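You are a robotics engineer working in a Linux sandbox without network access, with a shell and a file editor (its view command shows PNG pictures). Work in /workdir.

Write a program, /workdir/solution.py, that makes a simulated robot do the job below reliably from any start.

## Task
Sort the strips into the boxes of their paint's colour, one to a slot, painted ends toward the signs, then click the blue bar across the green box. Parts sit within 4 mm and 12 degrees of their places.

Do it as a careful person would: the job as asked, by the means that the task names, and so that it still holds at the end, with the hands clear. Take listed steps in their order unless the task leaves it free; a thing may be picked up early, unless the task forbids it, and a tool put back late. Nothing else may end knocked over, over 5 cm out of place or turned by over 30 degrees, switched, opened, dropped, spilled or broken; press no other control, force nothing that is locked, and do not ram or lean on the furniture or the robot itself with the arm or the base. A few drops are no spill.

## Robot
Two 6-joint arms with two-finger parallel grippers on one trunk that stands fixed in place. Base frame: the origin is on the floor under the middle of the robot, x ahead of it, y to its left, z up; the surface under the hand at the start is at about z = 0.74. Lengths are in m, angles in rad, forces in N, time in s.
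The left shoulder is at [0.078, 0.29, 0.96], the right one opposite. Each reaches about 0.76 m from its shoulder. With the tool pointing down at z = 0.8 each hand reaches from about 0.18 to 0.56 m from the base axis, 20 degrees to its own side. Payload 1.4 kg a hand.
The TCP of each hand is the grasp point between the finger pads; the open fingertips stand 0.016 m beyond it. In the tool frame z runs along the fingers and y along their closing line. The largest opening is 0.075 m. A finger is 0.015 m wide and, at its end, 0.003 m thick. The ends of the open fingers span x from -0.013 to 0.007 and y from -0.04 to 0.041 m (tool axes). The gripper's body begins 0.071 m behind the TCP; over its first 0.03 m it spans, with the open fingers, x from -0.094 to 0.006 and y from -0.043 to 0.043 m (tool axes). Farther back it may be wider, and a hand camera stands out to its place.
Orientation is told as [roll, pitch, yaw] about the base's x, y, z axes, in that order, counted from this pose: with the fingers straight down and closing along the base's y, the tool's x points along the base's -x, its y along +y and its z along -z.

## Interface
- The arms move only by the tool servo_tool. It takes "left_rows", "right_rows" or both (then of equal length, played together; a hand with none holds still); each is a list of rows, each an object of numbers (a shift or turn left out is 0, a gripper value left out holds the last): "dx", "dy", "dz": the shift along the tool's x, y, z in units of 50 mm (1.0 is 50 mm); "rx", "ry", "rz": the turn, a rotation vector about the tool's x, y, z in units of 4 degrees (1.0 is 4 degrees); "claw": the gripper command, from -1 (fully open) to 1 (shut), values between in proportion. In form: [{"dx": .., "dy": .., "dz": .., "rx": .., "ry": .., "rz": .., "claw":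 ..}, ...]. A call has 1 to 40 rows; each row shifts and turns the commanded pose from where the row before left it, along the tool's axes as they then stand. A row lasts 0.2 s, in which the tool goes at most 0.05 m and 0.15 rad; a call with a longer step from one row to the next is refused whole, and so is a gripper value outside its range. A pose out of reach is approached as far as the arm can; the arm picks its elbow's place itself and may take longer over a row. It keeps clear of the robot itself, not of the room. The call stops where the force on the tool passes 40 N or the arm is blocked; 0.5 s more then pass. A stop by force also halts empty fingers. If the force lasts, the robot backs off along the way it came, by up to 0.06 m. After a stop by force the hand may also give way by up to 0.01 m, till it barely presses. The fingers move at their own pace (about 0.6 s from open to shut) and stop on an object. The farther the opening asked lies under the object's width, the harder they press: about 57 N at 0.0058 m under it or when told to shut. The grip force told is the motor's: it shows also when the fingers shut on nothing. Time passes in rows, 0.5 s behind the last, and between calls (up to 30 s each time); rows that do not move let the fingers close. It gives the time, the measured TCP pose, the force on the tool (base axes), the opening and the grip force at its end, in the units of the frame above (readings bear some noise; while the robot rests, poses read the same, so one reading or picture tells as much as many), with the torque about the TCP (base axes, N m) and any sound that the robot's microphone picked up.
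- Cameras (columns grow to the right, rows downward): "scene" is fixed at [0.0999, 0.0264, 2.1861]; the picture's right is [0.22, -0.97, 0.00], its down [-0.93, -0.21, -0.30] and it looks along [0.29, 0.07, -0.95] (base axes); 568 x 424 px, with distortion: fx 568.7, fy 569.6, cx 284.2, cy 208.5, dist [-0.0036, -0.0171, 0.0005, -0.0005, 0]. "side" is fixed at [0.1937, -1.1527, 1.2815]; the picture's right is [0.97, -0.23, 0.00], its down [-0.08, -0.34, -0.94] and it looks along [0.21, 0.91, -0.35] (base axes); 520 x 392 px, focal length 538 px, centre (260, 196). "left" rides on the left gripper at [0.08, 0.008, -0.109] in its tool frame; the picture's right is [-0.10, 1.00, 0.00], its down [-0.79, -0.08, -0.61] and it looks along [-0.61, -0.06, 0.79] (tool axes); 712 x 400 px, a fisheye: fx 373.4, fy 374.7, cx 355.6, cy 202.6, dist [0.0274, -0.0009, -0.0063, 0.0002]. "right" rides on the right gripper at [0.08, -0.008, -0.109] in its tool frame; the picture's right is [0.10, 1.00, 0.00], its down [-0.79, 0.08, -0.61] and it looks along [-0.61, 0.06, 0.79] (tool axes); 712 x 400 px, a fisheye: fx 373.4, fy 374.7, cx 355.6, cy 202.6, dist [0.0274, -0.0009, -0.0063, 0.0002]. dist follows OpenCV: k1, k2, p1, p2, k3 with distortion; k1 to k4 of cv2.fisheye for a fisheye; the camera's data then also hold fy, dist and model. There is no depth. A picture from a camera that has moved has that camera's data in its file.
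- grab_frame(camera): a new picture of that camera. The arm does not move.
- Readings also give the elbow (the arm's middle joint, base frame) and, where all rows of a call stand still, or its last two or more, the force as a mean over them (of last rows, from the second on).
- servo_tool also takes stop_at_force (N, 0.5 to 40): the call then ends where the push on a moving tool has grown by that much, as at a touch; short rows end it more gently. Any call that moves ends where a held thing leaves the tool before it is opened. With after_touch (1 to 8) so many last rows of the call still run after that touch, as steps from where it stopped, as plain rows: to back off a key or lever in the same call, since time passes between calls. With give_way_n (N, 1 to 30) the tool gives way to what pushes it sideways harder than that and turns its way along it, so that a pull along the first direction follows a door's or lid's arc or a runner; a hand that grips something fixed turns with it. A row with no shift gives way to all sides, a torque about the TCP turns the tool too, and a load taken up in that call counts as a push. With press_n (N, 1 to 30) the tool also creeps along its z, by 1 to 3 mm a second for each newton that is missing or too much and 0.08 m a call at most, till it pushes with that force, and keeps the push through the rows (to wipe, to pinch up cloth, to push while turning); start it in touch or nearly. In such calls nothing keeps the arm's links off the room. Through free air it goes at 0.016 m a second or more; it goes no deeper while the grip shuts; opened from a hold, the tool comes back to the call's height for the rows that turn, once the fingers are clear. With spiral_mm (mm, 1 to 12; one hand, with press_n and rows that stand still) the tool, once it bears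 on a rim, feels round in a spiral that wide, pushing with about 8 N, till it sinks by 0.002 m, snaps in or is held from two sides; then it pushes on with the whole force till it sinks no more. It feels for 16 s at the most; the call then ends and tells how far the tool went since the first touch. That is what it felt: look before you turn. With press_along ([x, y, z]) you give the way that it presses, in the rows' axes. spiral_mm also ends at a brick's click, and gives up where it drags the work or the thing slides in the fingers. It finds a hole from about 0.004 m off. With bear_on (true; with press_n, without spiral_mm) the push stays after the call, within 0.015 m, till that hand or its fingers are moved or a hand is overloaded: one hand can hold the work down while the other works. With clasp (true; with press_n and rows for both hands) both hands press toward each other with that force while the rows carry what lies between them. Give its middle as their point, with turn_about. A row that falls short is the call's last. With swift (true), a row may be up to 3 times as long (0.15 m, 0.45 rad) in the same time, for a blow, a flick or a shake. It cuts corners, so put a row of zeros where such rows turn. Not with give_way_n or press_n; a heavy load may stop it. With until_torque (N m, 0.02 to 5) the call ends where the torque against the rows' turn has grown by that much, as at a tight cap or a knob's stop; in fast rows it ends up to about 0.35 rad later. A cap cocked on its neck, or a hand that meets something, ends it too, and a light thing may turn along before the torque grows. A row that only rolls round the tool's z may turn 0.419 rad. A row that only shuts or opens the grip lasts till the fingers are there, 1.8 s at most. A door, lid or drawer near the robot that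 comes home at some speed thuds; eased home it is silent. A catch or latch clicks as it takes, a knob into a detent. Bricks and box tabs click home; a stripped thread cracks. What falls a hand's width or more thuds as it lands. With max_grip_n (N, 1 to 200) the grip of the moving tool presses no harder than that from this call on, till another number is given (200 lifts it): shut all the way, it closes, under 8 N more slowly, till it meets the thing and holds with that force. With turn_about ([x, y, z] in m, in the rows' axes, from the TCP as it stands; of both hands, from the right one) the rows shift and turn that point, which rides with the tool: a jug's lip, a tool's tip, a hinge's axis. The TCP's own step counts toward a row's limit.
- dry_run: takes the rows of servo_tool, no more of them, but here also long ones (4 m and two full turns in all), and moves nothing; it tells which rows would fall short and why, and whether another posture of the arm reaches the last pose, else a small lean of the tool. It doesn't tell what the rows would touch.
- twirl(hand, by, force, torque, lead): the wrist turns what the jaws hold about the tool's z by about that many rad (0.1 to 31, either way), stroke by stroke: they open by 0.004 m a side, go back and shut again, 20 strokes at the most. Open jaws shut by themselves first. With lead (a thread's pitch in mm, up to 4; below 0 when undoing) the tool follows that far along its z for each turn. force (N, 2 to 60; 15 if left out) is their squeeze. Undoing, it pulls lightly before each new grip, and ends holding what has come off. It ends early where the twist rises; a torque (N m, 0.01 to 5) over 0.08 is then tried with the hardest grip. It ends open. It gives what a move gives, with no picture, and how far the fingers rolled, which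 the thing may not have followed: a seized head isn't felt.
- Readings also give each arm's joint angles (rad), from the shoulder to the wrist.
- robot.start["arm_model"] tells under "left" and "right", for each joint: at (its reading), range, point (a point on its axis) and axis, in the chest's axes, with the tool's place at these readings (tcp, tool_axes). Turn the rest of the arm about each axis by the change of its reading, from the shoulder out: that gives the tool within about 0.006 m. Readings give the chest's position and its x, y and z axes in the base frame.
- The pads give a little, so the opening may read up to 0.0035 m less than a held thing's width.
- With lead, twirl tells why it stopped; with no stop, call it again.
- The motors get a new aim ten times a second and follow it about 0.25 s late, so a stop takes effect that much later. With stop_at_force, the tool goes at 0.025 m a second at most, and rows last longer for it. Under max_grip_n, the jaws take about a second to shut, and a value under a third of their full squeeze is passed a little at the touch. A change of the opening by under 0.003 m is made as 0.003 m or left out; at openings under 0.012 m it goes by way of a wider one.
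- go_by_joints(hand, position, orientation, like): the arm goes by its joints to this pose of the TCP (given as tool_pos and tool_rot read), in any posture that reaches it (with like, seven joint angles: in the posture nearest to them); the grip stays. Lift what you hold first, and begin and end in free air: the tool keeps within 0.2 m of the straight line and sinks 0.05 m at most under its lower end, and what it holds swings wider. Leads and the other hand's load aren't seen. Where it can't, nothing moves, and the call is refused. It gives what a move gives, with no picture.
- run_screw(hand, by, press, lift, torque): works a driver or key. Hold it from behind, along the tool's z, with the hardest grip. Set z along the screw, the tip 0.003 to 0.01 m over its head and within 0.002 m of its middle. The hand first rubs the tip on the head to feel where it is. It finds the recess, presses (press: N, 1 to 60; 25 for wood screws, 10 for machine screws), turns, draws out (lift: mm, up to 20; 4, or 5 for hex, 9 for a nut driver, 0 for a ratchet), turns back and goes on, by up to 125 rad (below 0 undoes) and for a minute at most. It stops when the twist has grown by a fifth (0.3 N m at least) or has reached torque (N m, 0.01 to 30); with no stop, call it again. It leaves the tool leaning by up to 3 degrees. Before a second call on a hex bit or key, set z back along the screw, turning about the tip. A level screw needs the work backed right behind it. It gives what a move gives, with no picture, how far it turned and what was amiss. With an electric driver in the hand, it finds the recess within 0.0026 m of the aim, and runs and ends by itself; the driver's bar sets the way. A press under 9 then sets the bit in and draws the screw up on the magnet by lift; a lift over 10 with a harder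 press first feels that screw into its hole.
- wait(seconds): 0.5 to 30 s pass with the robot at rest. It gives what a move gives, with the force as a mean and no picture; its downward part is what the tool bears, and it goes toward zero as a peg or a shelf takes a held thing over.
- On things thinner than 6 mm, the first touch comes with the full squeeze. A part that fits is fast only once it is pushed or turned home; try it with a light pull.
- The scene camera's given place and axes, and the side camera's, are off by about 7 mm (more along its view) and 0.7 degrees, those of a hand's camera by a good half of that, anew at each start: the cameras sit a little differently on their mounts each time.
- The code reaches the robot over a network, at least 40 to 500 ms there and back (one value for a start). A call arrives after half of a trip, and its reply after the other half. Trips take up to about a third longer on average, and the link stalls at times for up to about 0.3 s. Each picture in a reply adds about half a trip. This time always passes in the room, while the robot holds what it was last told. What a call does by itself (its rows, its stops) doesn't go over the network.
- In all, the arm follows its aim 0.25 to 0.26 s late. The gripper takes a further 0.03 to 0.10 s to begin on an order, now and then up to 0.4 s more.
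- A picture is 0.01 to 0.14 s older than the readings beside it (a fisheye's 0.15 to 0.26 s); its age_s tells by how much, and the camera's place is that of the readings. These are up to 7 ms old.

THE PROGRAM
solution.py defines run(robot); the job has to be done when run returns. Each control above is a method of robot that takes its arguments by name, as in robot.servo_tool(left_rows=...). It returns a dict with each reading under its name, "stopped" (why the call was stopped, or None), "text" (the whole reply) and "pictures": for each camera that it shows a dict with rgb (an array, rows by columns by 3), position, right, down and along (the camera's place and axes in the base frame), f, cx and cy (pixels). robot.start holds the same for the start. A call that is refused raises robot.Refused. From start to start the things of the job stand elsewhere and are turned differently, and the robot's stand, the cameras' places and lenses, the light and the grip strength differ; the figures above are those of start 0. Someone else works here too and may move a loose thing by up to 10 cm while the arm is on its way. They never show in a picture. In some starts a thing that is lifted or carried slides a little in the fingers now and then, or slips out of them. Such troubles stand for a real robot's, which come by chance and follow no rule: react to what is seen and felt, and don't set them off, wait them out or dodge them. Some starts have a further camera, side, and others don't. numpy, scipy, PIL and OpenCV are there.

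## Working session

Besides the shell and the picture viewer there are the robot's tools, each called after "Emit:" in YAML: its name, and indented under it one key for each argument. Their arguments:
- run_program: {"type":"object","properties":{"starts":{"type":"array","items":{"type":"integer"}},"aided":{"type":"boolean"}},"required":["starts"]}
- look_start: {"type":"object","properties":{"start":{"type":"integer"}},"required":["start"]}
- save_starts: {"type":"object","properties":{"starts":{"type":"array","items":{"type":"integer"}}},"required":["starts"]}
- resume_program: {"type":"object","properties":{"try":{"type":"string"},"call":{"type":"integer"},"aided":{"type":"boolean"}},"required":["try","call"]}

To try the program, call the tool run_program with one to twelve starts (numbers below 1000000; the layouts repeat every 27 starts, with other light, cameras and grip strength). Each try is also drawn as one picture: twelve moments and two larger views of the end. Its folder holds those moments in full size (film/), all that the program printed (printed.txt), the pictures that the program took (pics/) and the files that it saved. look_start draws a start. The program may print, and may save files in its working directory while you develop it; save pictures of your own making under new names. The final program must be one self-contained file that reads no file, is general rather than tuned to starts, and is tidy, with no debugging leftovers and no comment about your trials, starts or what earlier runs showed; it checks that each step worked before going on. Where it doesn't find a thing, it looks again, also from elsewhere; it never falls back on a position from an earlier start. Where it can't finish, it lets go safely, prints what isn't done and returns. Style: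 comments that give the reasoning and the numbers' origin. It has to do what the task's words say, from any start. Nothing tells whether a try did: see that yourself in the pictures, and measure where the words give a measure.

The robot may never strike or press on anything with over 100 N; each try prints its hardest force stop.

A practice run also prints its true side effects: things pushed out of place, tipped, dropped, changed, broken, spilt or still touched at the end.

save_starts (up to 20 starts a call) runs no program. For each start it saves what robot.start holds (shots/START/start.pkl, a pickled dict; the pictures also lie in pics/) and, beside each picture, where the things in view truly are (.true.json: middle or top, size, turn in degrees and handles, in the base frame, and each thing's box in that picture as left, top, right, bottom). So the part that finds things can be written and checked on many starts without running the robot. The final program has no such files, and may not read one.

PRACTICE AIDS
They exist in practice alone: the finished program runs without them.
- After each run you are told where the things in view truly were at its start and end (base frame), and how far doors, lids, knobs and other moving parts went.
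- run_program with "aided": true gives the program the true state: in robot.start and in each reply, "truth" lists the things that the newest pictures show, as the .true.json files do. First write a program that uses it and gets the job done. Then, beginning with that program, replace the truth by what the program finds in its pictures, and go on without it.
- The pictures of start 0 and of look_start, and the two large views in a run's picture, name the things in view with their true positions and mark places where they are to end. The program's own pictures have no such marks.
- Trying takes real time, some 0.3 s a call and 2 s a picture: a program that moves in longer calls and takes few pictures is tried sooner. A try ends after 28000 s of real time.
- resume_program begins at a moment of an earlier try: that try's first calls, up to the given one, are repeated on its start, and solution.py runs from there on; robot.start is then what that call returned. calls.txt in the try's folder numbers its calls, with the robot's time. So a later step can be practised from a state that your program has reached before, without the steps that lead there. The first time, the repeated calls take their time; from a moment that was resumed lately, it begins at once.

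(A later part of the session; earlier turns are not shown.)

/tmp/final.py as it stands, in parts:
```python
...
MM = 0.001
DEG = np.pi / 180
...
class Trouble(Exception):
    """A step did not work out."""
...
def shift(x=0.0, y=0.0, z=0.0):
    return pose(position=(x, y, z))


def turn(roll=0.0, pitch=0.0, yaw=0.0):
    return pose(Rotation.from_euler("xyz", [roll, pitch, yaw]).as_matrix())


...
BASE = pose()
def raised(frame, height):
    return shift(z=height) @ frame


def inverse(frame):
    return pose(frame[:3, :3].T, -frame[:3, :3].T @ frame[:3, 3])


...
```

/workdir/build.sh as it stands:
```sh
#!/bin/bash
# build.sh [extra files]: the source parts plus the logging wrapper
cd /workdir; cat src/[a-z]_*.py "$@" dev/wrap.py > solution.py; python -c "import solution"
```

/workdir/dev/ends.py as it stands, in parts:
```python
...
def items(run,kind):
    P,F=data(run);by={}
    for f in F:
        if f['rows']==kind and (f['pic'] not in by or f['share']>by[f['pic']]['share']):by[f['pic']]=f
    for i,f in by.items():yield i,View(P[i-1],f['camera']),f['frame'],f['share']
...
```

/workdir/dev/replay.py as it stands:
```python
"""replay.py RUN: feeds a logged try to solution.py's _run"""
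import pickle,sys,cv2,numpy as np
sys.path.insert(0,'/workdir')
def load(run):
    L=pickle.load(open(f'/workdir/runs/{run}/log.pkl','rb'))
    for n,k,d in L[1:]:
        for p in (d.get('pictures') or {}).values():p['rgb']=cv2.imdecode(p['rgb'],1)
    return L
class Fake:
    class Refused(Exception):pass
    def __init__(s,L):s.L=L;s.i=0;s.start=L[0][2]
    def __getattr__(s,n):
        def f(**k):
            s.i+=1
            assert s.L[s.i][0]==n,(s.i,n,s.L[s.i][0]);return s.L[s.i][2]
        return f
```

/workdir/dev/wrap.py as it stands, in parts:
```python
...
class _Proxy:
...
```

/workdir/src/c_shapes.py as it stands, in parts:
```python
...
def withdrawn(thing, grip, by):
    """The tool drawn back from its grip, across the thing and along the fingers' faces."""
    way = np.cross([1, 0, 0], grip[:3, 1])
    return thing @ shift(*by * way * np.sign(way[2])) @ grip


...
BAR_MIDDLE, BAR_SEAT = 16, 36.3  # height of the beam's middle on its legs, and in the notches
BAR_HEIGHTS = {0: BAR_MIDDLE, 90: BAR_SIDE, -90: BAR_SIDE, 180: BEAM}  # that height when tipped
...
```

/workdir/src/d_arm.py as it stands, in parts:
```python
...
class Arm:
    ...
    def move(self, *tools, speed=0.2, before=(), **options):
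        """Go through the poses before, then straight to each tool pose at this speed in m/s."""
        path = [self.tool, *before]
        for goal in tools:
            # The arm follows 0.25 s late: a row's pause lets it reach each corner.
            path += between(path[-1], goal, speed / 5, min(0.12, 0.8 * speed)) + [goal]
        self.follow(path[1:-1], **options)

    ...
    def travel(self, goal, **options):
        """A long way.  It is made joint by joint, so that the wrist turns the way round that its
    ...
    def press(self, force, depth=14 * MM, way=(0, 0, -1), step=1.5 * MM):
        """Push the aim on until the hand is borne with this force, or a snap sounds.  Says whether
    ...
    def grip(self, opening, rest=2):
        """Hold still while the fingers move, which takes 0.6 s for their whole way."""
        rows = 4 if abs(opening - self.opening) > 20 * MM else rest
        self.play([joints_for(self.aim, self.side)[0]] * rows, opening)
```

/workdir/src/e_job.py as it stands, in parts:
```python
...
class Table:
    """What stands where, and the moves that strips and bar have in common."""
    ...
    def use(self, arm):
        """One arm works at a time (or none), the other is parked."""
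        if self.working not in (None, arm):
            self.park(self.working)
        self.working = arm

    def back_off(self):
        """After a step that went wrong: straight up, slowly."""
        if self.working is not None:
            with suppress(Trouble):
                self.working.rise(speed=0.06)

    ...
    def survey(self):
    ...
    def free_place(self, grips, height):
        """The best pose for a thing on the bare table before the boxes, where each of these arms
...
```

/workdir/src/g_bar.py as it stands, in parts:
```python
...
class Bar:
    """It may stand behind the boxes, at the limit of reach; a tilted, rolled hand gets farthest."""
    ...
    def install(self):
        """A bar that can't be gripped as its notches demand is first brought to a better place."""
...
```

```bash
cd /workdir; cat src/h_run.py dev/t_res.py dev/t_tip.py dev/wrap.py dev/s.sh; sed -n '/def turn_up/,/# -----.*fitting/p' old/src_041/g_bar.py
```

```text
# ---------------------------------------------------------------------------------- the job

def run(robot):
    table = Table(robot)
    slots = sum(count for _, count in BOXES.values())
    try:
        table.survey()
        Strips(table).sort()
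        Bar(table).install()
        print(f"Done: {len(table.placed)} strips are in their slots and the bar has clicked in.")
    except (Trouble, robot.Refused) as trouble:
        left = slots - len(table.placed)
        sorting = f"sorting {left} of the {slots} strips and " if left else ""
        print(f"Not done: {sorting}clicking the bar in, because {trouble}.")
    # What is still held is set down on the table, and the hands go clear.
    for _ in range(3):
        with suppress(Trouble, robot.Refused):
            table.back_off()
            if table.holder:
                table.put_down(table.holder, inverse(table.holder.held))
            table.use(None)
            return
    print("An arm could not set down its load or go clear; it stays where it is.")


def resumed(robot):
    start = dict(robot.wait(seconds=0.5))
    for name, side in (("left", 1), ("right", -1)):
        p = start[name + "_tool_pos"]
        if p[2] < 0.9:
            M = (turn(*start[name + "_tool_rot"]) @ DOWN)[:3, :3]
            d = M.T @ [0, 0, 0.4]
            robot.servo_tool(**{name + "_rows": [dict(dx=d[0], dy=d[1], dz=d[2])] * 4})
        robot.go_by_joints(hand=name, position=[0.25, 0.46 * side, 0.98], orientation=[0, 0, 0], like=[-0.6 , 0.047, 0.0, 1.78, 1.307, 1.585, -0.574])
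    start = dict(robot.wait(seconds=0.5))
    start["pictures"] = {n: robot.grab_frame(camera=n)["pictures"][n] for n in ("left", "right")}
    robot.start = start
    _LOG[0] = ("start", {}, start); del _LOG[1:]; _Proxy.npic = 0
    table = Table(robot)
    for arm in table.arms:
        arm.aim = shift(0.25, 0.46 * arm.side, 0.98) @ DOWN
    table.waiting = {arm: {} for arm in table.arms}
    global RACK_SEEN
    RACK_SEEN = 0.8
    table.survey()
    table.placed = [y for slots in BOX_SLOTS.values() for y in slots]
    return table


def run(robot):
    table = resumed(robot)
    Bar(table).install()
    table.use(None)


def run(robot):
    table = Table(robot); table.survey()
    job = Bar(table)
    real = Bar.tipped.fget; state = {'fake': True}
    turn_up = Bar.turn_up
    def first(self, arm):
        print(_Proxy.npic, arm.name, real(self), round(arm.opening * 1000), end='; ')
        if real(self): state['fake'] = False
        state['n'] = state.get('n', 0) + 1
        if state['n'] > 9: raise SystemExit
        turn_up(self, arm)
    Bar.turn_up = first
    lay = Bar.lay
    def fake(self, arm, roll):
        if state['fake']:
            self.turn_up(arm); raise Trouble('tipped on purpose')
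        print(_Proxy.npic, 'lay', {k: round(float(v), 2) for k, v in self.votes.items()})
        lay(self, arm, roll)
    Bar.lay = fake
    job.install(); print('installed')
    table.back_off(); table.use(None)


# ---- development wrapper
import pickle as _pk, traceback as _tb
np.set_printoptions(precision=4, suppress=True, linewidth=200)
_LOG = []
_TXT = []
def note(*a):
    _TXT.append('[%d %.0f] ' % (_Proxy.npic, _Proxy.time) + ' '.join(str(np.round(x, 2)) if isinstance(x, (np.ndarray, float, np.floating)) else str(x) for x in a))
class _Proxy:
    npic = 0; time = 0
    def __init__(s, r):
        s._r = r; s.start = r.start; s.Refused = r.Refused; _LOG.append(('start', {}, r.start))
    def __getattr__(s, n):
        f = getattr(s._r, n)
        def g(**k):
            r = f(**k); d = dict(r)
            if d.get('pictures'):
                _Proxy.npic += 1
                d['pictures'] = {c: dict(p, rgb=cv2.imencode('.png', p['rgb'])[1]) for c, p in d['pictures'].items()}
            _Proxy.time = r.get('time', _Proxy.time)
            if r.get('stopped') or 'out of reach' in r.get('text', ''): note('STOP', r.get('stopped'), [l for l in r['text'].split('\n') if 'reach' in l])
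            for key in r:
                if 'sound' in key or 'hear' in key: note('SOUND', key, r[key])
            _LOG.append((n, k, d)); return r
        return g
import sys as _sys
_FITS = []
def _who(n=2):
    f = _sys._getframe(n)
    while f.f_code.co_name in ('<genexpr>', '<listcomp>', 'best_of', 'w', 'fit', 'see_bar'): f = f.f_back
    return f.f_code.co_name
_fit, _see_bar, _refine, _lengthwise, _near_end, _spot, _search = fit, see_bar, refine, lengthwise, near_end, spot, search
_BAR_ROWS = len(bar_shape().rows)
def _keep(view, rows, guess, doubt, r, what):
    note(what, r[1], to_step(inverse(guess) @ r[0]) * 1000, r[0][:3, 3] * 1000)
    _FITS.append(dict(pic=_Proxy.npic, camera=view.camera, blind=np.packbits(view.blind), screens=view.screens, rows=rows, guess=guess, doubt=doubt, frame=r[0], share=r[1])); return r
def fit(view, shape, guess, doubt):
    r = _fit(view, shape, guess, doubt); who = _who()
    return r if len(shape.rows) == _BAR_ROWS or who in ('sweep', 'best_in_row', 'find_board') else _keep(view, len(shape.rows), guess, doubt, r, 'fit:' + who)
def see_bar(view, guess, doubt, tipped=0):
    return _keep(view, _BAR_ROWS, guess, doubt, _see_bar(view, guess, doubt, tipped), 'bar:' + _who() + (' t%d' % tipped if tipped else ''))
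def refine(view, shape, frame, guess, doubt, *a):
    r = _refine(view, shape, frame, guess, doubt, *a)
    if _sys._getframe(1).f_code.co_name == 'take_up': note('touched', r[1], to_step(inverse(guess) @ r[0]) * 1000, r[0][:3, 3] * 1000)
    return r
def lengthwise(view, strip):
    r = _lengthwise(view, strip); note('lengthwise', (inverse(strip) @ r[0])[0, 3] * 1000, r[1] is NO_TURN); return r
def near_end(*a):
    r = _near_end(*a); note('end', r * 1000); return r
def spot(view, patches, *a):
    r = _spot(view, patches, *a); note('spot', patches[0][0], r[0][:2, 3] * 1000, np.arctan2(r[0][1, 0], r[0][0, 0]) / DEG, r[1]); return r
def search(*a):
    r = _search(*a); note('search', r[1]); return r
def _trouble(s, m):
    Exception.__init__(s, m); note('TROUBLE', _who(), m)
Trouble.__init__ = _trouble
def _trace(cls, name, after=None):
    f = getattr(cls, name)
    def w(s, *a, **k):
        if after is None: note('>', name, *[x.name if isinstance(x, Arm) else x[:3, 3] * 1000 if isinstance(x, np.ndarray) and x.shape == (4, 4) else x for x in a])
        r = f(s, *a, **k)
        if after is not None: note('<', name, *after(s, r, a))
        return r
    setattr(cls, name, w)
for _c, _n in ((Strips, 'sort_one'), (Strips, 'take_up'), (Strips, 'place'), (Bar, 'drag'), (Bar, 'fetch'), (Bar, 'take'), (Bar, 'lay'), (Bar, 'turn_up'), (Bar, 'click'), (Table, 'put_down')): _trace(_c, _n)
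_trace(Arm, 'press', lambda s, r, a: (r, s.tool[:3, 3] * 1000, s.force))
_trace(Table, 'calibrate', lambda s, r, a: [x.offsets * 1000 for x in s.arms])
_trace(Table, 'free_place', lambda s, r, a: (r[:3, 3] * 1000, np.arctan2(r[1, 0], r[0, 0]) / DEG))
_trace(Strips, 'take', lambda s, r, a: (to_step(inverse(a[0].held))[:3] * 1000,))
_share = Crossings.share
def _sh(s, within=1.0):
    r = _share(s, within)
    if within == 1.5: note('seated', r)
    return r
Crossings.share = _sh
_run = run
def run(robot):
    try:
        p = _Proxy(robot); _run(p); p.grab_frame(camera='scene')
    except BaseException:
        note(_tb.format_exc()); print(_tb.format_exc()[-600:])
    finally:
        open('notes.txt', 'w').write('\n'.join(_TXT) + '\n'); _pk.dump(_LOG, open('log.pkl', 'wb')); _pk.dump(_FITS, open('fits.pkl', 'wb'))
_trace(Table, 'find_board', lambda s, r, a: ([f[0][:3, 3] * 1000 for f in s.fixtures], s.arms[0].farthest * 1000))
_trace(Bar, 'plan_passing', lambda s, r, a: (r[0][:3, 3] * 1000, s.tipped))
_trace(Bar, 'shut_on', lambda s, r, a: (a[0].name, a[0].opening * 1000, to_step(inverse(a[0].held))[:3] * 1000, a[0].force))
#!/bin/bash
# summary of a batch
for d in /workdir/runs/$1_*; do echo "== $(basename $d) seated $(grep -c '] seated' $d/notes.txt) min $(grep '] seated' $d/notes.txt | awk '{print $4}' | sort -n | head -1) ups $(grep -c '> take_up' $d/notes.txt) pics $(tail -1 $d/notes.txt | cut -d']' -f1)] $(grep -c 'heard snap' $d/notes.txt) snap"; grep -E 'TROUBLE|STOP|SOUND|Error' $d/notes.txt | grep -v 'heard snap' | tr -s ' ' | cut -c1-120 | head -${2:-10}; done
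    def turn_up(self, arm):
        """Give a tipped bar a quarter turn; after three at most it stands.

        The hand can't lie flat on the table, so it sets the bar on an edge, turned by 65 degrees:
        by its cross-section, it balances there at 55 or less, with its middle 12 to 19 mm high.
        The wrist swings away from the robot's body, and nears the boxes as the hand draws back.
        """
        middle = shift(z=(BAR_HEIGHTS[self.tipped] - BAR_MIDDLE) * MM)
        rolled = inverse(arm.held @ middle @ turn(65 * DEG * arm.side))
        above, drawn_back = raised(rolled, 15 * MM), withdrawn(BASE, rolled, 25 * MM)
        place = self.table.free_place([(arm, above), (arm, drawn_back)], 12 * MM)
        arm.travel(raised(place @ above, 25 * MM))
        arm.move(place @ above, speed=0.02)
        arm.press(8, 28 * MM)
        arm.held = None
        arm.grip(arm.opening + 10 * MM)
        arm.move(place @ drawn_back, speed=0.02, free=False, rest=0)

    # ------------------------------------------------------------------------------ fitting
```

Emit:
resume_program:
  try: "045_start557"
  call: 588
  aided: true

```text
start 557: the program ran to its end; ended at 1092 s after 202 calls; force stops 0; side effects: none; picture: runs/046_start557/film.png
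truly, at the start (base frame, m): yellow-tipped strip middle [0.459, 0.393, 0.766], turned -111.0 degrees; green-tipped strip middle [0.451, 0.372, 0.766], turned -111.0 degrees; green-tipped strip middle [0.443, 0.351, 0.766], turned 69.0 degrees; yellow-tipped strip middle [0.435, 0.331, 0.766], turned -111.0 degrees; green-tipped strip middle [0.428, 0.31, 0.766], turned -111.0 degrees; yellow-tipped strip middle [0.42, 0.29, 0.766], turned 69.0 degrees; yellow-tipped strip middle [0.412, 0.269, 0.766], turned -111.0 degrees; green-tipped strip middle [0.404, 0.249, 0.766], turned -111.0 degrees; green-tipped strip middle [0.532, -0.331, 0.766], turned -105.0 degrees; red-tipped strip middle [0.526, -0.353, 0.766], turned 75.0 degrees; green-tipped strip middle [0.52, -0.374, 0.766], turned -105.0 degrees; green-tipped strip middle [0.515, -0.395, 0.766], turned -105.0 degrees; red-tipped strip middle [0.509, -0.417, 0.766], turned -105.0 degrees; red-tipped strip middle [0.504, -0.438, 0.766], turned -105.0 degrees; green-tipped strip middle [0.498, -0.459, 0.766], turned 75.0 degrees; red-tipped strip middle [0.492, -0.48, 0.766], turned -105.0 degrees
truly, at the end (base frame, m): yellow-tipped strip middle [0.51, 0.135, 0.766], turned -90.0 degrees; green-tipped strip middle [0.509, 0.017, 0.766], turned -90.0 degrees; green-tipped strip middle [0.509, -0.049, 0.766], turned -90.0 degrees; yellow-tipped strip middle [0.51, 0.114, 0.766], turned -90.0 degrees; green-tipped strip middle [0.509, -0.005, 0.766], turned -90.0 degrees; yellow-tipped strip middle [0.511, 0.07, 0.766], turned -90.0 degrees; yellow-tipped strip middle [0.509, 0.092, 0.766], turned -90.0 degrees; green-tipped strip middle [0.51, -0.027, 0.766], turned -90.0 degrees; green-tipped strip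 middle [0.511, -0.137, 0.766], turned -90.0 degrees; red-tipped strip middle [0.51, -0.19, 0.766], turned -90.0 degrees; green-tipped strip middle [0.51, -0.115, 0.766], turned -90.0 degrees; green-tipped strip middle [0.511, -0.093, 0.766], turned -90.0 degrees; red-tipped strip middle [0.51, -0.256, 0.766], turned -90.0 degrees; red-tipped strip middle [0.511, -0.234, 0.766], turned -90.0 degrees; green-tipped strip middle [0.511, -0.071, 0.766], turned -90.0 degrees; red-tipped strip middle [0.511, -0.212, 0.766], turned -90.0 degrees
```

```bash
cd /workdir; grep -vE 'fit:|search|spot' runs/046_start557/notes.txt | tr -s ' ' | cut -c1-170 | head -150; cat runs/046_start557/printed.txt
```

```text
[3 780] < calibrate [0. 0. 0. 0. 0. 0.] [ 3.89 8.74 -9.7 38.65 -9.53 -3.98]
[8 802] < calibrate [0. 0. 0. 0. 0. 0.] [ 4.1 6.24 -5.79 36.76 -0.54 -6.37]
[11 816] < calibrate [ -5.1 -1.21 6.04 2.63 -5.07 -18.96] [-12.71 11.29 -13.49 39.09 3.19 4.56]
[16 839] < calibrate [ -0.2 18.55 -26.53 10.14 -16.81 -37.71] [-21.8 14.4 -18.28 40.87 1.11 -1.41]
[17 846] < find_board [array([0., 0., 0.]), array([ 649.8502, -152.7898, 739.8013])] 639.92
[18 846] bar:find 0.61 [-0.17 0.72 0. -0. -0. -9.54] [719.26 241.98 756. ]
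[18 846] bar:find t90 0.54 [ 1.54 -1.39 0. 0. -0. -5.29] [721.68 243.22 756. ]
[18 846] bar:find t-90 0.69 [ 3.07 1.68 -0. -0. 0. -38.38] [719. 245.35 756. ]
[18 846] bar:find t180 0.43 [ 2.36 -2.6 0. -0. -0. -21.26] [723.03 243.77 756. ]
[18 846] > fetch left [719. 245.35 756. ] [-30.38 6.82 10.5 ]
[18 846] > take left [719. 245.35 756. ] [-30.38 6.82 10.5 ]
[19 860] bar:see_lying 0.87 [ 6.51 3.1 -8.68 -0. -24.36 52.74] [717.59 252.42 747.32]
[19 860] bar:see_lying 0.95 [ 3.37 1.52 -10.65 0.01 -11.79 42.43] [718.35 248.99 745.35]
[19 860] bar:see_lying t90 0.51 [ 0.73 1.03 -5.36 0. 14.02 14.16] [718.17 246.31 750.64]
[19 860] bar:see_lying t90 0.57 [ 6.69 2.11 -4.49 0.01 44.83 -9.14] [718.59 252.36 751.51]
[19 860] bar:see_lying t-90 0.58 [ 4.51 5.53 -0.27 0. -8.14 35.11] [714.75 251.08 755.73]
[19 860] bar:see_lying t-90 0.6 [18.14 4.65 -2.14 -0. 16.8 18.07] [718.94 264.08 753.86]
[19 860] bar:see_lying t180 0.78 [ 3.41 1.94 -1.94 -0. -14.53 43.64] [717.96 249.13 754.06]
[19 860] bar:see_lying t180 0.78 [ 4.04 1.68 -2.38 0. -16.81 45.06] [718.36 249.68 753.62]
[20 864] bar:see_lying 0.89 [ 0.37 -0.4 -0.19 0.01 0.32 -2.79] [718.82 249.27 745.16]
[20 864] bar:see_lying 0.92 [ 3.53 1.23 -10.71 0.02 -10.85 39.17] [718.68 249.08 745.29]
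[20 864] bar:see_lying t90 0.51 [ 3.47 -4.96 0.33 0. 1.2 -6.22] [723.91 251.37 745.72]
[20 864] bar:see_lying t90 0.45 [ 10.91 1.14 -5.84 0.01 44.36 -16.73] [720.57 256.21 750.16]
[20 864] bar:see_lying t-90 0.27 [ 1.5 11.42 0.85 -0. -5.39 0.94] [707.48 252.78 746.21]
[20 864] bar:see_lying t-90 0.63 [ 5.94 4.52 -2.43 -0. -5.61 35.98] [716.07 252.22 753.57]
[20 864] bar:see_lying t180 0.97 [ 1.38 -0.29 7.97 0. -3.95 -0.16] [718.89 250.19 753.33]
[20 864] bar:see_lying t180 0.97 [ 2.55 1.52 -2.23 0.02 -17.87 43.65] [718.15 248.2 753.77]
[21 867] bar:see_lying 0.87 [ 4.79 -0.2 -5.97 0. -8.98 7.6 ] [720.09 254.93 747.43]
[21 867] bar:see_lying 0.93 [ 3.03 0.39 -9.58 0.01 -10.06 40.41] [719.36 248.39 746.42]
[21 867] bar:see_lying t90 0.55 [ 0.6 2.77 2.41 -0. 4.7 -2.29] [716.3 251.3 755.74]
[21 867] bar:see_lying t90 0.53 [ 10.67 0.21 -4.65 0. 47.6 -14.21] [721.42 255.75 751.35]
[21 867] bar:see_lying t-90 0.61 [ 0.57 2.69 2.29 0. 7.03 -4.65] [716.37 251.26 755.63]
[21 867] bar:see_lying t-90 0.67 [ 9.51 4.19 -0.31 0. 2.1 28.84] [717.27 255.6 755.69]
[21 867] bar:see_lying t180 0.93 [-0.49 -0.8 1.19 0. 0.95 0.64] [719.58 249.53 754.51]
[21 867] bar:see_lying t180 0.93 [ 3.05 0.59 -1.23 0. -16.09 43.66] [719.17 248.45 754.77]
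[22 869] bar:see_lying 0.86 [ 3.85 1.45 -7.77 0.01 -10.9 6.8 ] [718.56 252.64 747.07]
[22 869] bar:see_lying 0.86 [ 11.51 1.8 -9.77 0.02 -19.63 45.67] [720.07 256.95 746.23]
[22 869] bar:see_lying t90 0.6 [-0.61 4.82 1.69 0. 5.51 -4.22] [714.33 248.81 756.45]
[22 869] bar:see_lying t90 0.55 [ 6.98 1.86 -3.85 0. 50.96 -14.09] [718.91 252.58 752.14]
[22 869] bar:see_lying t-90 0.57 [ 0.49 4.63 1.53 0. 8.14 -9.01] [714.74 249.84 756.3 ]
[22 869] bar:see_lying t-90 0.56 [ 8.33 5.24 0.07 0. 5.75 26.15] [715.96 254.71 756.07]
[22 869] bar:see_lying t180 0.75 [-0.27 0.82 -0.69 0. -1.68 0.51] [718.32 248.37 754.07]
[22 869] bar:see_lying t180 0.74 [ 2.54 1.45 -1.83 0. -17.54 44. ] [718.22 248.17 754.17]
[23 876] bar:see_lying 0.74 [ 3.9 0.78 -7.08 0. -12.77 11.27] [718.38 252.47 747.06]
[23 876] bar:see_lying 0.88 [ 3.48 1.29 -10.47 0.01 -10.66 43.58] [718.6 249.04 745.53]
[23 876] bar:see_lying t90 0.42 [ 0.4 -2.97 -5.94 -0. 14.66 -15.31] [721.34 248.26 748.14]
[23 876] bar:see_lying t90 0.41 [ 4.34 1.73 -4.34 0. 35.84 -5.83] [718.39 249.98 751.66]
[23 876] bar:see_lying t-90 0.52 [ 3.8 3.12 0.59 -0. 5.61 -5.34] [716.03 252.71 754.73]
[23 876] bar:see_lying t-90 0.53 [ 6.37 4.73 -1.23 0. -10.71 38.7 ] [715.97 252.69 754.77]
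[23 876] bar:see_lying t180 0.95 [ 0.45 0.02 -0.25 0. 1.67 2.23] [718.39 248.82 753.83]
[23 876] bar:see_lying t180 0.95 [ 3.14 1.47 -2.12 0.01 -15.72 46.15] [718.35 248.76 753.88]
[23 876] TROUBLE take it lies upside down
[24 884] bar:find 0.6 [-3.9 1.1 0. -0. -0. 2.51] [721.11 241.41 756. ]
[24 884] bar:find t90 0.54 [-2.22 -1.02 0. 0. -0. 10.3 ] [723.53 242.61 756. ]
[24 884] bar:find t-90 0.65 [ -0.95 2.26 -0. -0. 0. -29.04] [720.59 244.54 756. ]
[24 884] bar:find t180 0.54 [-5.76 -2.46 0. -0. -0. 7.53] [724.21 238.85 756. ]
[24 884] > drag [720.59 244.54 756. ] left [692.48 167.77 778.76] [-0.01 0.01 -0. ] 8
[25 894] bar:see_lying 0.72 [ 6.73 0.59 -4.79 -0. -9.28 41.17] [721.61 251.22 751.21]
[25 894] bar:see_lying 0.84 [ 2.15 -0.31 -9.61 0. -13.66 43. ] [721.4 246.55 746.39]
[25 894] bar:see_lying t90 0.5 [ 5.79 0.36 -4.02 -0. -6.91 99.88] [721.61 250.25 751.97]
[25 894] bar:see_lying t90 0.5 [ 2.69 -6.1 -7.07 0. -14.87 41.58] [727.15 245.71 748.93]
[25 894] bar:see_lying t-90 0.4 [-2.75 -0.05 -0.06 -0. -1.26 39.77] [719.99 241.86 755.94]
[25 894] bar:see_lying t-90 0.65 [ -0.96 2.47 -9.7 -0.02 -25.4 58.53] [717.96 244.19 746.3 ]
[25 894] bar:see_lying t180 0.98 [ 7.43 0.11 -0.81 -0. -16.44 44.59] [722.23 251.78 755.18]
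[25 894] bar:see_lying t180 0.97 [ 7.72 0.47 1.7 -0.01 -38.78 46.99] [721.96 252.15 757.7 ]
[26 896] bar:see_lying 0.85 [-4.57 0.49 -6.14 0. -7.92 -6.02] [720.89 247.49 748.97]
[26 896] bar:see_lying 0.86 [ -3. -0.24 -9.49 0.01 -11.15 36.61] [720.12 241.57 746.5 ]
[26 896] bar:see_lying t90 0.34 [ 0.36 1.65 -0.52 -0. 0.02 80.31] [720.69 252.47 754.66]
[26 896] bar:see_lying t90 0.47 [ 0.98 0.23 1.06 -0. -0.58 33.64] [720.59 245.55 757.06]
[26 896] bar:see_lying t-90 0.38 [ -0.4 0.35 2.03 0. 4.16 -10.07] [721.81 251.43 757.2 ]
[26 896] bar:see_lying t-90 0.51 [-6.66 -0.03 1.04 -0. 2.28 32.54] [719.04 238.06 757.04]
[26 896] bar:see_lying t180 0.96 [-3.23 0.22 -0.03 0. 0.93 -6.07] [721.4 248.65 755.1 ]
[26 896] bar:see_lying t180 0.95 [ 4.03 0.05 -1.56 0. -10.11 37.51] [721.49 248.47 754.44]
[27 925] bar:find 0.7 [-1.42 -0.3 0. 0. -0.01 16.52] [641.27 327.75 756. ]
[27 925] bar:find t90 0.82 [ 0.86 -3.2 -0. 0. 0. 12.87] [644.95 327.5 756. ]
[27 925] bar:find t-90 0.71 [-0.1 3.61 -0. 0. -0. 26.14] [639.25 331.34 756. ]
[27 925] bar:find t180 0.58 [-0.05 0.11 0. 0. -0. 16.61] [641.88 329.04 756. ]
[27 925] > fetch left [644.95 327.5 756. ] [-32.2 0. 11.28]
[27 925] > take left [644.95 327.5 756. ] [-32.2 0. 11.28]
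[28 936] bar:see_lying 0.34 [-2.01 -8.11 -2.28 -0. 6.96 -1.11] [649.72 320.64 753.72]
[28 936] bar:see_lying 0.34 [-2.29 -8.09 -2.08 -0.01 8.78 -1.21] [649.53 320.45 753.91]
[28 936] bar:see_lying t90 0.73 [ 0.29 10.98 0.26 -0. -1.01 0.67] [636.89 334.96 756.26]
[28 936] bar:see_lying t90 0.73 [ 0.28 10.99 0.28 -0. -0.96 0.72] [636.88 334.95 756.28]
[28 936] bar:see_lying t-90 0.66 [ 0.57 12.95 0.21 -0. 0.21 55.83] [635.6 336.47 756.21]
[28 936] bar:see_lying t-90 0.65 [ 0.79 12.91 0.36 -0.01 2.54 56.25] [635.77 336.61 756.36]
[28 936] bar:see_lying t180 0.25 [ 1.02 -9.33 1.13 -0. -2.59 5.22] [652.64 322.11 757.13]
[28 936] bar:see_lying t180 0.25 [ 3.18 -9.19 3.04 -0.01 -8.14 4.96] [653.96 323.83 759.04]
[29 939] bar:see_lying 0.99 [ 3.66 3.13 -8.03 0. -12.08 -1.29] [636.95 339.78 748.23]
[29 939] bar:see_lying 0.99 [ 7.09 14.06 -8.66 0.01 -10.58 -0.57] [639.06 342.1 747.34]
[29 939] bar:see_lying t90 0.5 [ 0.46 0.08 -2.86 0. 8.04 -16.69] [637.13 335.36 753.4 ]
[29 939] bar:see_lying t90 0.54 [15.32 10.65 -7.59 0. 13.1 -8.38] [647.05 346.04 748.41]
[29 939] bar:see_lying t-90 0.58 [ 0.73 5.89 -2.91 0. 8.19 0.46] [632.95 339.39 753.35]
[29 939] bar:see_lying t-90 0.59 [14.94 16.89 -3.12 -0. 12.86 1.39] [642.11 349.87 752.87]
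[29 939] bar:see_lying t180 0.83 [-0.31 3.08 -0.99 0. -1.71 -1.87] [634.38 336.76 755.27]
[29 939] bar:see_lying t180 0.91 [-0.27 14.06 -0.79 0. -4.31 -1.22] [634.21 336.56 755.21]
[29 939] TROUBLE see_lying it is not where it was
[30 946] bar:find 0.69 [-1.44 -0.31 0. 0. -0.01 16.51] [641.27 327.73 756. ]
[30 946] bar:find t90 0.82 [ 0.93 -3.24 -0. 0. 0. 12.97] [645.03 327.52 756. ]
[30 946] bar:find t-90 0.71 [-0.16 3.63 -0. 0. -0. 25.59] [639.2 331.31 756. ]
[30 946] bar:find t180 0.54 [-0.81 0.05 0. 0. -0. 16.97] [641.42 328.44 756. ]
[30 946] > fetch left [645.03 327.52 756. ] [-36.03 0. 10.35]
[30 946] > take left [645.03 327.52 756. ] [-36.03 0. 10.35]
[31 953] bar:see_lying 0.95 [ 2.34 12. -7.91 0. -20.3 8.71] [637.54 337.19 748.09]
[31 953] bar:see_lying 1.0 [ 6.54 11.98 -8.67 0. -17.44 7.73] [640.33 340.34 747.33]
[31 953] bar:see_lying t90 0.73 [-1.42 9.45 -2.17 0. 5.69 5.96] [636.99 332.68 753.82]
[31 953] bar:see_lying t90 0.73 [-2.23 9.46 -2.05 0. 5.59 5.97] [636.45 332.09 753.94]
[31 953] bar:see_lying t-90 0.42 [ 1.02 10.96 0.21 -0. 2.56 62.29] [637.45 335.52 756.21]
[31 953] bar:see_lying t-90 0.52 [-1.68 11.33 -2.03 -0.01 9.41 55.92] [635.4 333.73 753.97]
[31 953] bar:see_lying t180 0.97 [ 0.07 11.88 -1.51 -0. -2.9 7.17] [636.14 335.42 754.48]
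[31 953] bar:see_lying t180 0.97 [ 0.21 11.89 -1.59 -0.01 -3.3 7.15] [636.22 335.52 754.41]
[32 955] bar:see_lying 0.92 [ 8.93 -0.48 -6.86 0.01 -9.3 -2.31] [642.44 341.98 747.58]
[32 955] bar:see_lying 0.95 [ 9.7 11.46 -8.71 0.02 -14.33 5.27] [642.81 342.37 747.29]
[32 955] bar:see_lying t90 0.45 [ 0.18 -3.76 -4.82 -0. 13.35 -15.35] [639.19 333.21 749.59]
[32 955] bar:see_lying t90 0.46 [ 16.06 6.92 -10.42 0.01 -34.54 5.06] [650.42 344.16 745.58]
[32 955] bar:see_lying t-90 0.56 [-0.53 2.33 -1.05 0. 5.92 -2. ] [634.12 336.65 753.36]
[32 955] bar:see_lying t-90 0.61 [ 8.09 14.35 -2.73 0.01 -15.29 4.53] [639.57 343.07 753.26]
[32 955] bar:see_lying t180 0.94 [ 0.59 -0.51 0.06 0. -2.23 -2.38] [636.99 335.64 754.47]
[32 955] bar:see_lying t180 0.94 [ 0.8 11.39 -1.53 0.01 -5.53 4.78] [636.99 335.64 754.47]
[33 957] bar:see_lying 0.78 [ 1.94 -0.23 -6.52 0.01 -17.94 -1.95] [638.46 336.98 747.96]
[33 957] bar:see_lying 0.72 [ 2.18 11.01 -4.55 0.04 9.83 2.87] [638.19 336.42 751.45]
[33 957] bar:see_lying t90 0.58 [ 7.33 -4.77 -9.4 0.01 -11.36 1. ] [645.43 338.08 745.11]
[33 957] bar:see_lying t90 0.57 [ 8.38 6.66 -11.02 0.02 -17.01 5.83] [645.54 338.21 744.98]
[33 957] bar:see_lying t-90 0.62 [ 6.88 2.71 -1.71 0.01 -12.43 -3.13] [639.47 342.61 752.79]
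[33 957] bar:see_lying t-90 0.57 [ 7.76 14.11 -2.36 0.04 -9.76 1.62] [639.54 342.67 753.64]
[33 957] bar:see_lying t180 0.84 [ 1.07 -0.16 -0.85 0. -2.6 -0.43] [637.82 336.34 753.62]
[33 957] bar:see_lying t180 0.83 [ 1.89 11.23 -2.39 0.01 -8.18 4.33] [637.83 336.35 753.61]
[33 966] < press False [613.06 309.85 754.63] [ 0.2 -0.8 2.2]
[34 966] bar:see_lying 0.74 [ 0.43 -0.31 -2.04 0.01 16.61 -1.91] [638.34 336.47 751.58]
[34 966] bar:see_lying 0.73 [ 5.75 10.73 -7.68 0.03 24.72 11.16] [640.75 338.92 748.32]
[34 966] bar:see_lying t90 0.55 [ 5.82 -4.89 -7.5 0.01 -5.06 -0.04] [645.37 337.57 746.17]
[34 966] bar:see_lying t90 0.57 [ 7.83 6.33 -7.71 0.04 6.79 4.04] [645.43 337.58 748.29]
[34 966] bar:see_lying t-90 0.62 [ 5.77 2.86 -0.04 0.01 -6.44 -1.87] [639.44 342.57 753.63]
[34 966] bar:see_lying t-90 0.62 [ 7.68 14.12 -2.37 0.05 -14.73 2.55] [639.47 342.61 753.63]
[34 966] bar:see_lying t180 0.8 [ 1.82 -0.14 -0.59 0.01 -1.47 -1.51] [639.12 337.62 753.05]
[34 966] bar:see_lying t180 0.76 [ 3.69 11.09 -2.95 0.03 -9.57 2.88] [639.12 337.61 753.05]
[34 970] < shut_on left 21.2 [-37.92 -0.09 1.84] [-3. -0.1 0.6]
[35 975] bar:see_held t180 0.78 [-0.56 -0.27 0.06 4.3 1.16 -6.24] [511.17 335.16 836.72]
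[35 975] > turn_up left
[35 975] < plan_passing [ 460. 50. 1000.] 180
[36 990] bar:see 1.0 [ -1.73 -0.48 -0.57 -1.22 -8.22 -13.35] [457.43 49.39 997.17]
[36 990] bar:see 1.0 [ -2.4 -0.44 -0.8 -0.54 -15.19 -13.97] [456.8 49.61 997.38]
[37 993] bar:see 0.99 [-1.22 0.12 -0.1 21.25 -8.32 -2.46] [456.29 49.49 997.63]
[37 993] bar:see 0.99 [ -1.52 0.16 -0.17 26.73 -10.29 -2.61] [456.02 49.55 997.74]
[37 996] < shut_on right 21.2 [41.6 0.34 11.41] [ 0.5 -0.2 2.2]
[37 1000] > put_down right [-40.99 0. 11.4 ]
[37 1000] < free_place [288.46 23.44 756. ] 90.0
[37 1018] < press True [287.45 66.7 768.33] [-1.5 -2.8 11.9]
[38 1028] bar:find 0.89 [ 0.66 0.58 -0.01 0. -0. -5.18] [290.42 17.66 755.99]
[38 1028] bar:find t90 0.68 [-0.28 1.41 -0. -0. 0. -2.1 ] [289.59 16.72 756. ]
[38 1028] bar:find t-90 0.59 [ 0.75 1.26 0. -0. -0. -4.42] [289.74 17.75 756. ]
```

View /workdir/runs/046_start557/film.png

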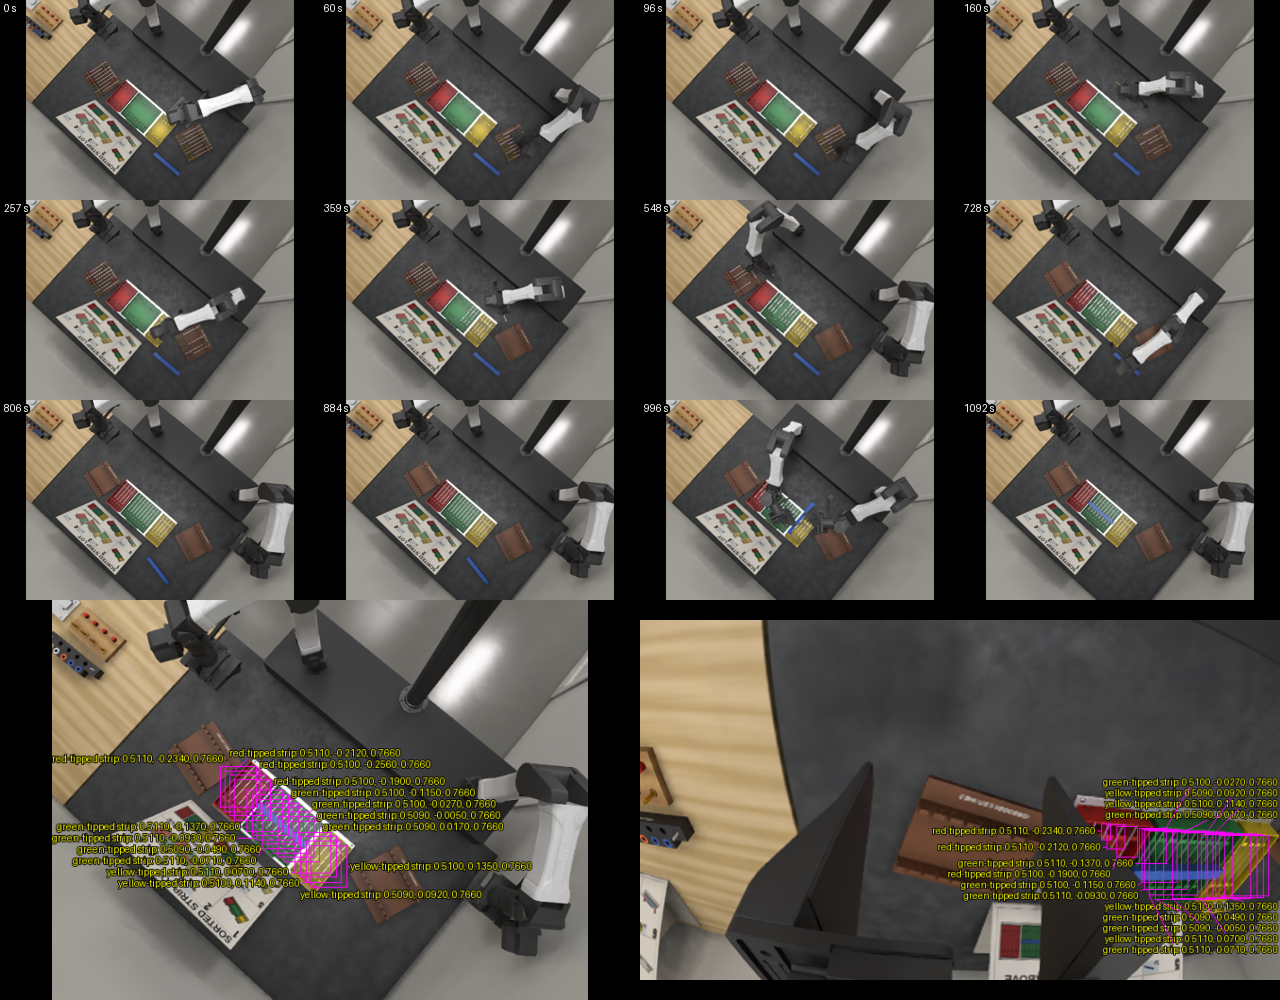

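```bash
cd /workdir; grep -vE 'fit:|search|spot|see_lying|bar:find' runs/046_start557/notes.txt | tr -s ' ' | cut -c1-170 | sed -n '22,70p'; cat dev/show.py; python dev/show.py 046_start557 35,36,37 2 1; ls runs/046_start557/film
```

```text
[37 993] bar:see 0.99 [ -1.52 0.16 -0.17 26.73 -10.29 -2.61] [456.02 49.55 997.74]
[37 996] < shut_on right 21.2 [41.6 0.34 11.41] [ 0.5 -0.2 2.2]
[37 1000] > put_down right [-40.99 0. 11.4 ]
[37 1000] < free_place [288.46 23.44 756. ] 90.0
[37 1018] < press True [287.45 66.7 768.33] [-1.5 -2.8 11.9]
[38 1028] > take right [290.42 17.66 755.99] [-40.99 0. 11.4 ]
[41 1042] < shut_on right 21.1 [-41.57 0.08 13.59] [ 1.5 1. -0.9]
[41 1044] > lay right 0.0
[42 1049] bar:see_held 0.97 [-0.28 0.29 0.13 12.27 2.17 7.62] [509.76 -72.21 821.94]
[43 1051] bar:see_held 0.97 [0.01 0.03 0. 7.9 0.39 0.19] [507.51 -72.82 812.65]
[44 1054] bar:see_held 0.91 [-0.18 -0.06 0.3 6.46 -0.64 0.14] [508.29 -71.92 790.88]
[44 1065] > click right 0
[45 1070] bar:click 0.94 [ 1.1 -0.78 0.6 -3.5 -0.35 -0.86] [508.47 -65.3 782.7 ]
[45 1085] SOUND heard snap
[45 1085] < press True [507.92 -65.43 802.87] [-3.6 -1.4 23.5]
import sys;sys.path+=['/workdir','/workdir/dev']
from replay import *;from tools import sheet
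run=sys.argv[1];L=load(run);P=[d for n,k,d in L[1:] if d.get('pictures')]
idx=[int(x) for x in sys.argv[2].split(',')];cols=int(sys.argv[3]) if len(sys.argv)>3 else 3;s=float(sys.argv[4]) if len(sys.argv)>4 else 1
box=[int(x) for x in sys.argv[5].split(',')] if len(sys.argv)>5 else None
ims=[]
for i in idx:
    im=(255*(list(P[i-1]['pictures'].values())[0]['rgb'][...,::-1]/255.)**.75).astype(np.uint8)
    if box:im=im[box[1]:box[3],box[0]:box[2]]
    im=cv2.resize(im,None,fx=s,fy=s,interpolation=cv2.INTER_CUBIC if s>=1 else cv2.INTER_AREA);cv2.putText(im,str(i),(4,20),0,.7,(255,0,255),2);ims.append(im)
sheet(ims,'/workdir/v/a.png',cols,1)
00_0s.png
01_60s.png
02_96s.png
03_160s.png
04_257s.png
05_359s.png
06_548s.png
07_728s.png
08_806s.png
09_884s.png
10_996s.png
11_1092s.png
```

View /workdir/v/a.png

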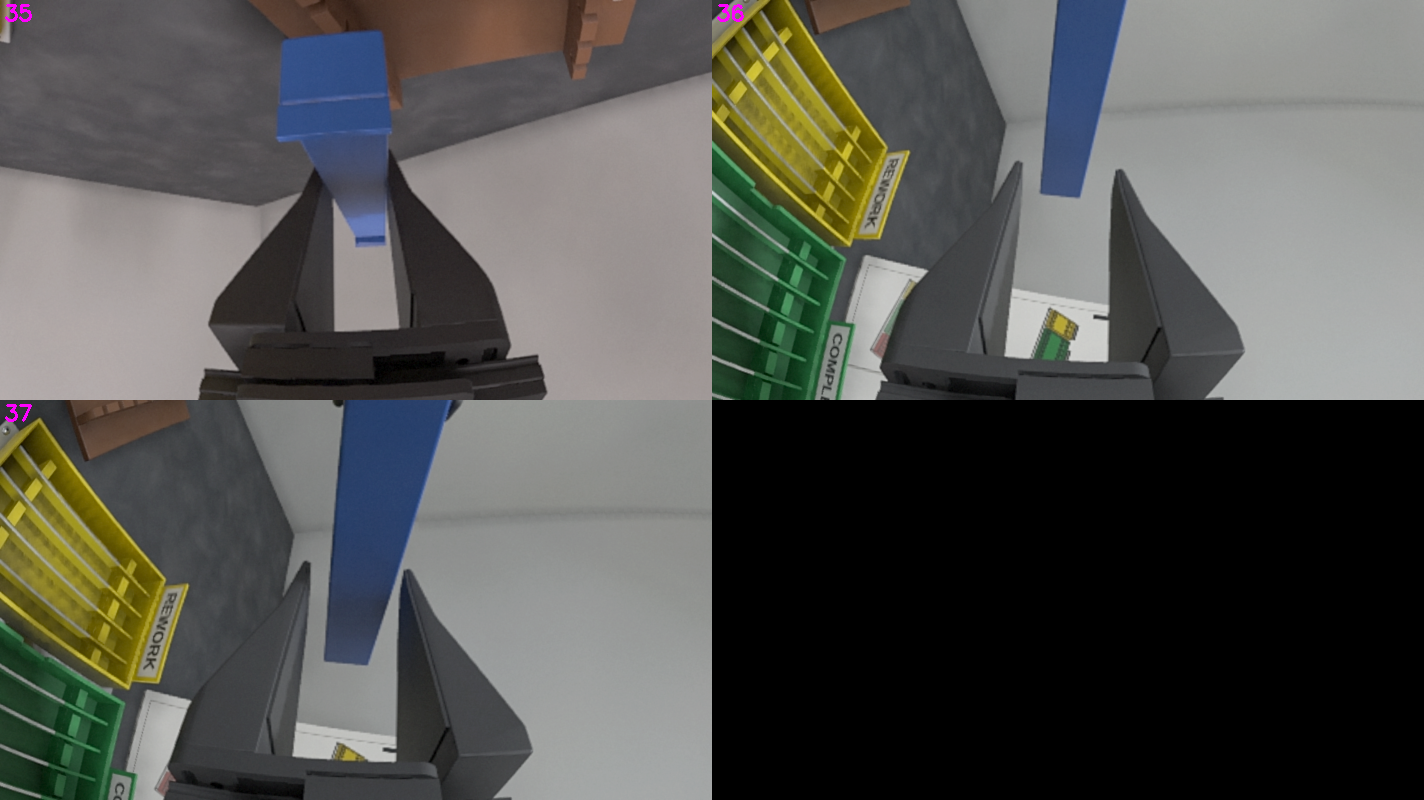

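View /workdir/runs/046_start557/film/10_996s.png

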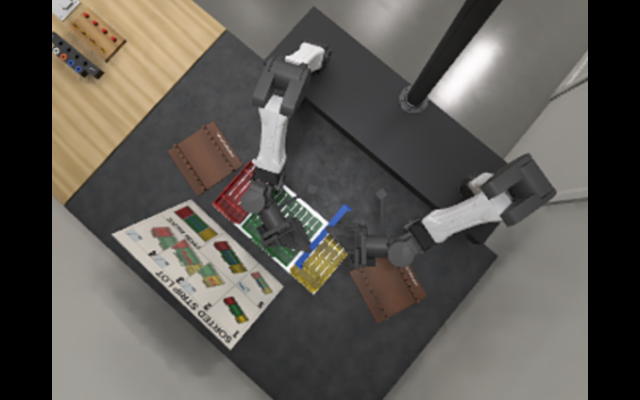

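```bash
cd /workdir; cat > dev/t_tip2.py <<'EOF'


def tip(self, arm):
    middle = shift(z=(BAR_HEIGHTS[self.tipped] - BAR_MIDDLE) * MM)
    rolled = inverse(arm.held @ middle @ turn(65 * DEG * arm.side))
    above, drawn_back = raised(rolled, 15 * MM), withdrawn(BASE, rolled, 25 * MM)
    place = self.table.free_place([(arm, above), (arm, drawn_back)], 12 * MM)
    arm.travel(raised(place @ above, 25 * MM))
    arm.move(place @ above, speed=0.02)
    arm.press(8, 28 * MM)
    arm.held = None
    arm.grip(arm.opening + 10 * MM)
    arm.move(place @ drawn_back, speed=0.02, free=False, rest=0)


def run(robot):
    table = Table(robot); table.survey()
    job = Bar(table)
    state = {'n': 1 + (int(robot.start["left_tool_pos"][0] * 1e4) % 3 == 0), 'ups': 0}
    print('tips', state['n'], end='; ')
    turn_up, lay = Bar.turn_up, Bar.lay
    def up(self, arm):
        print(_Proxy.npic, arm.name, self.tipped, round(arm.opening * 1000), end='; ')
        state['ups'] += 1
        if state['ups'] > 7: raise SystemExit
        if state['n']:
            state['n'] -= 1; tip(self, arm); raise Trouble('tipped on purpose')
        turn_up(self, arm)
    def fake(self, arm, roll):
        if state['n']:
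            state['n'] -= 1; tip(self, arm); raise Trouble('tipped on purpose')
        print(_Proxy.npic, 'lay', {k: round(float(v), 2) for k, v in self.votes.items()})
        lay(self, arm, roll)
    Bar.turn_up, Bar.lay = up, fake
    job.install(); print('installed')
    table.back_off(); table.use(None)
EOF
./build.sh dev/t_tip2.py
```

```text
(no output)
```

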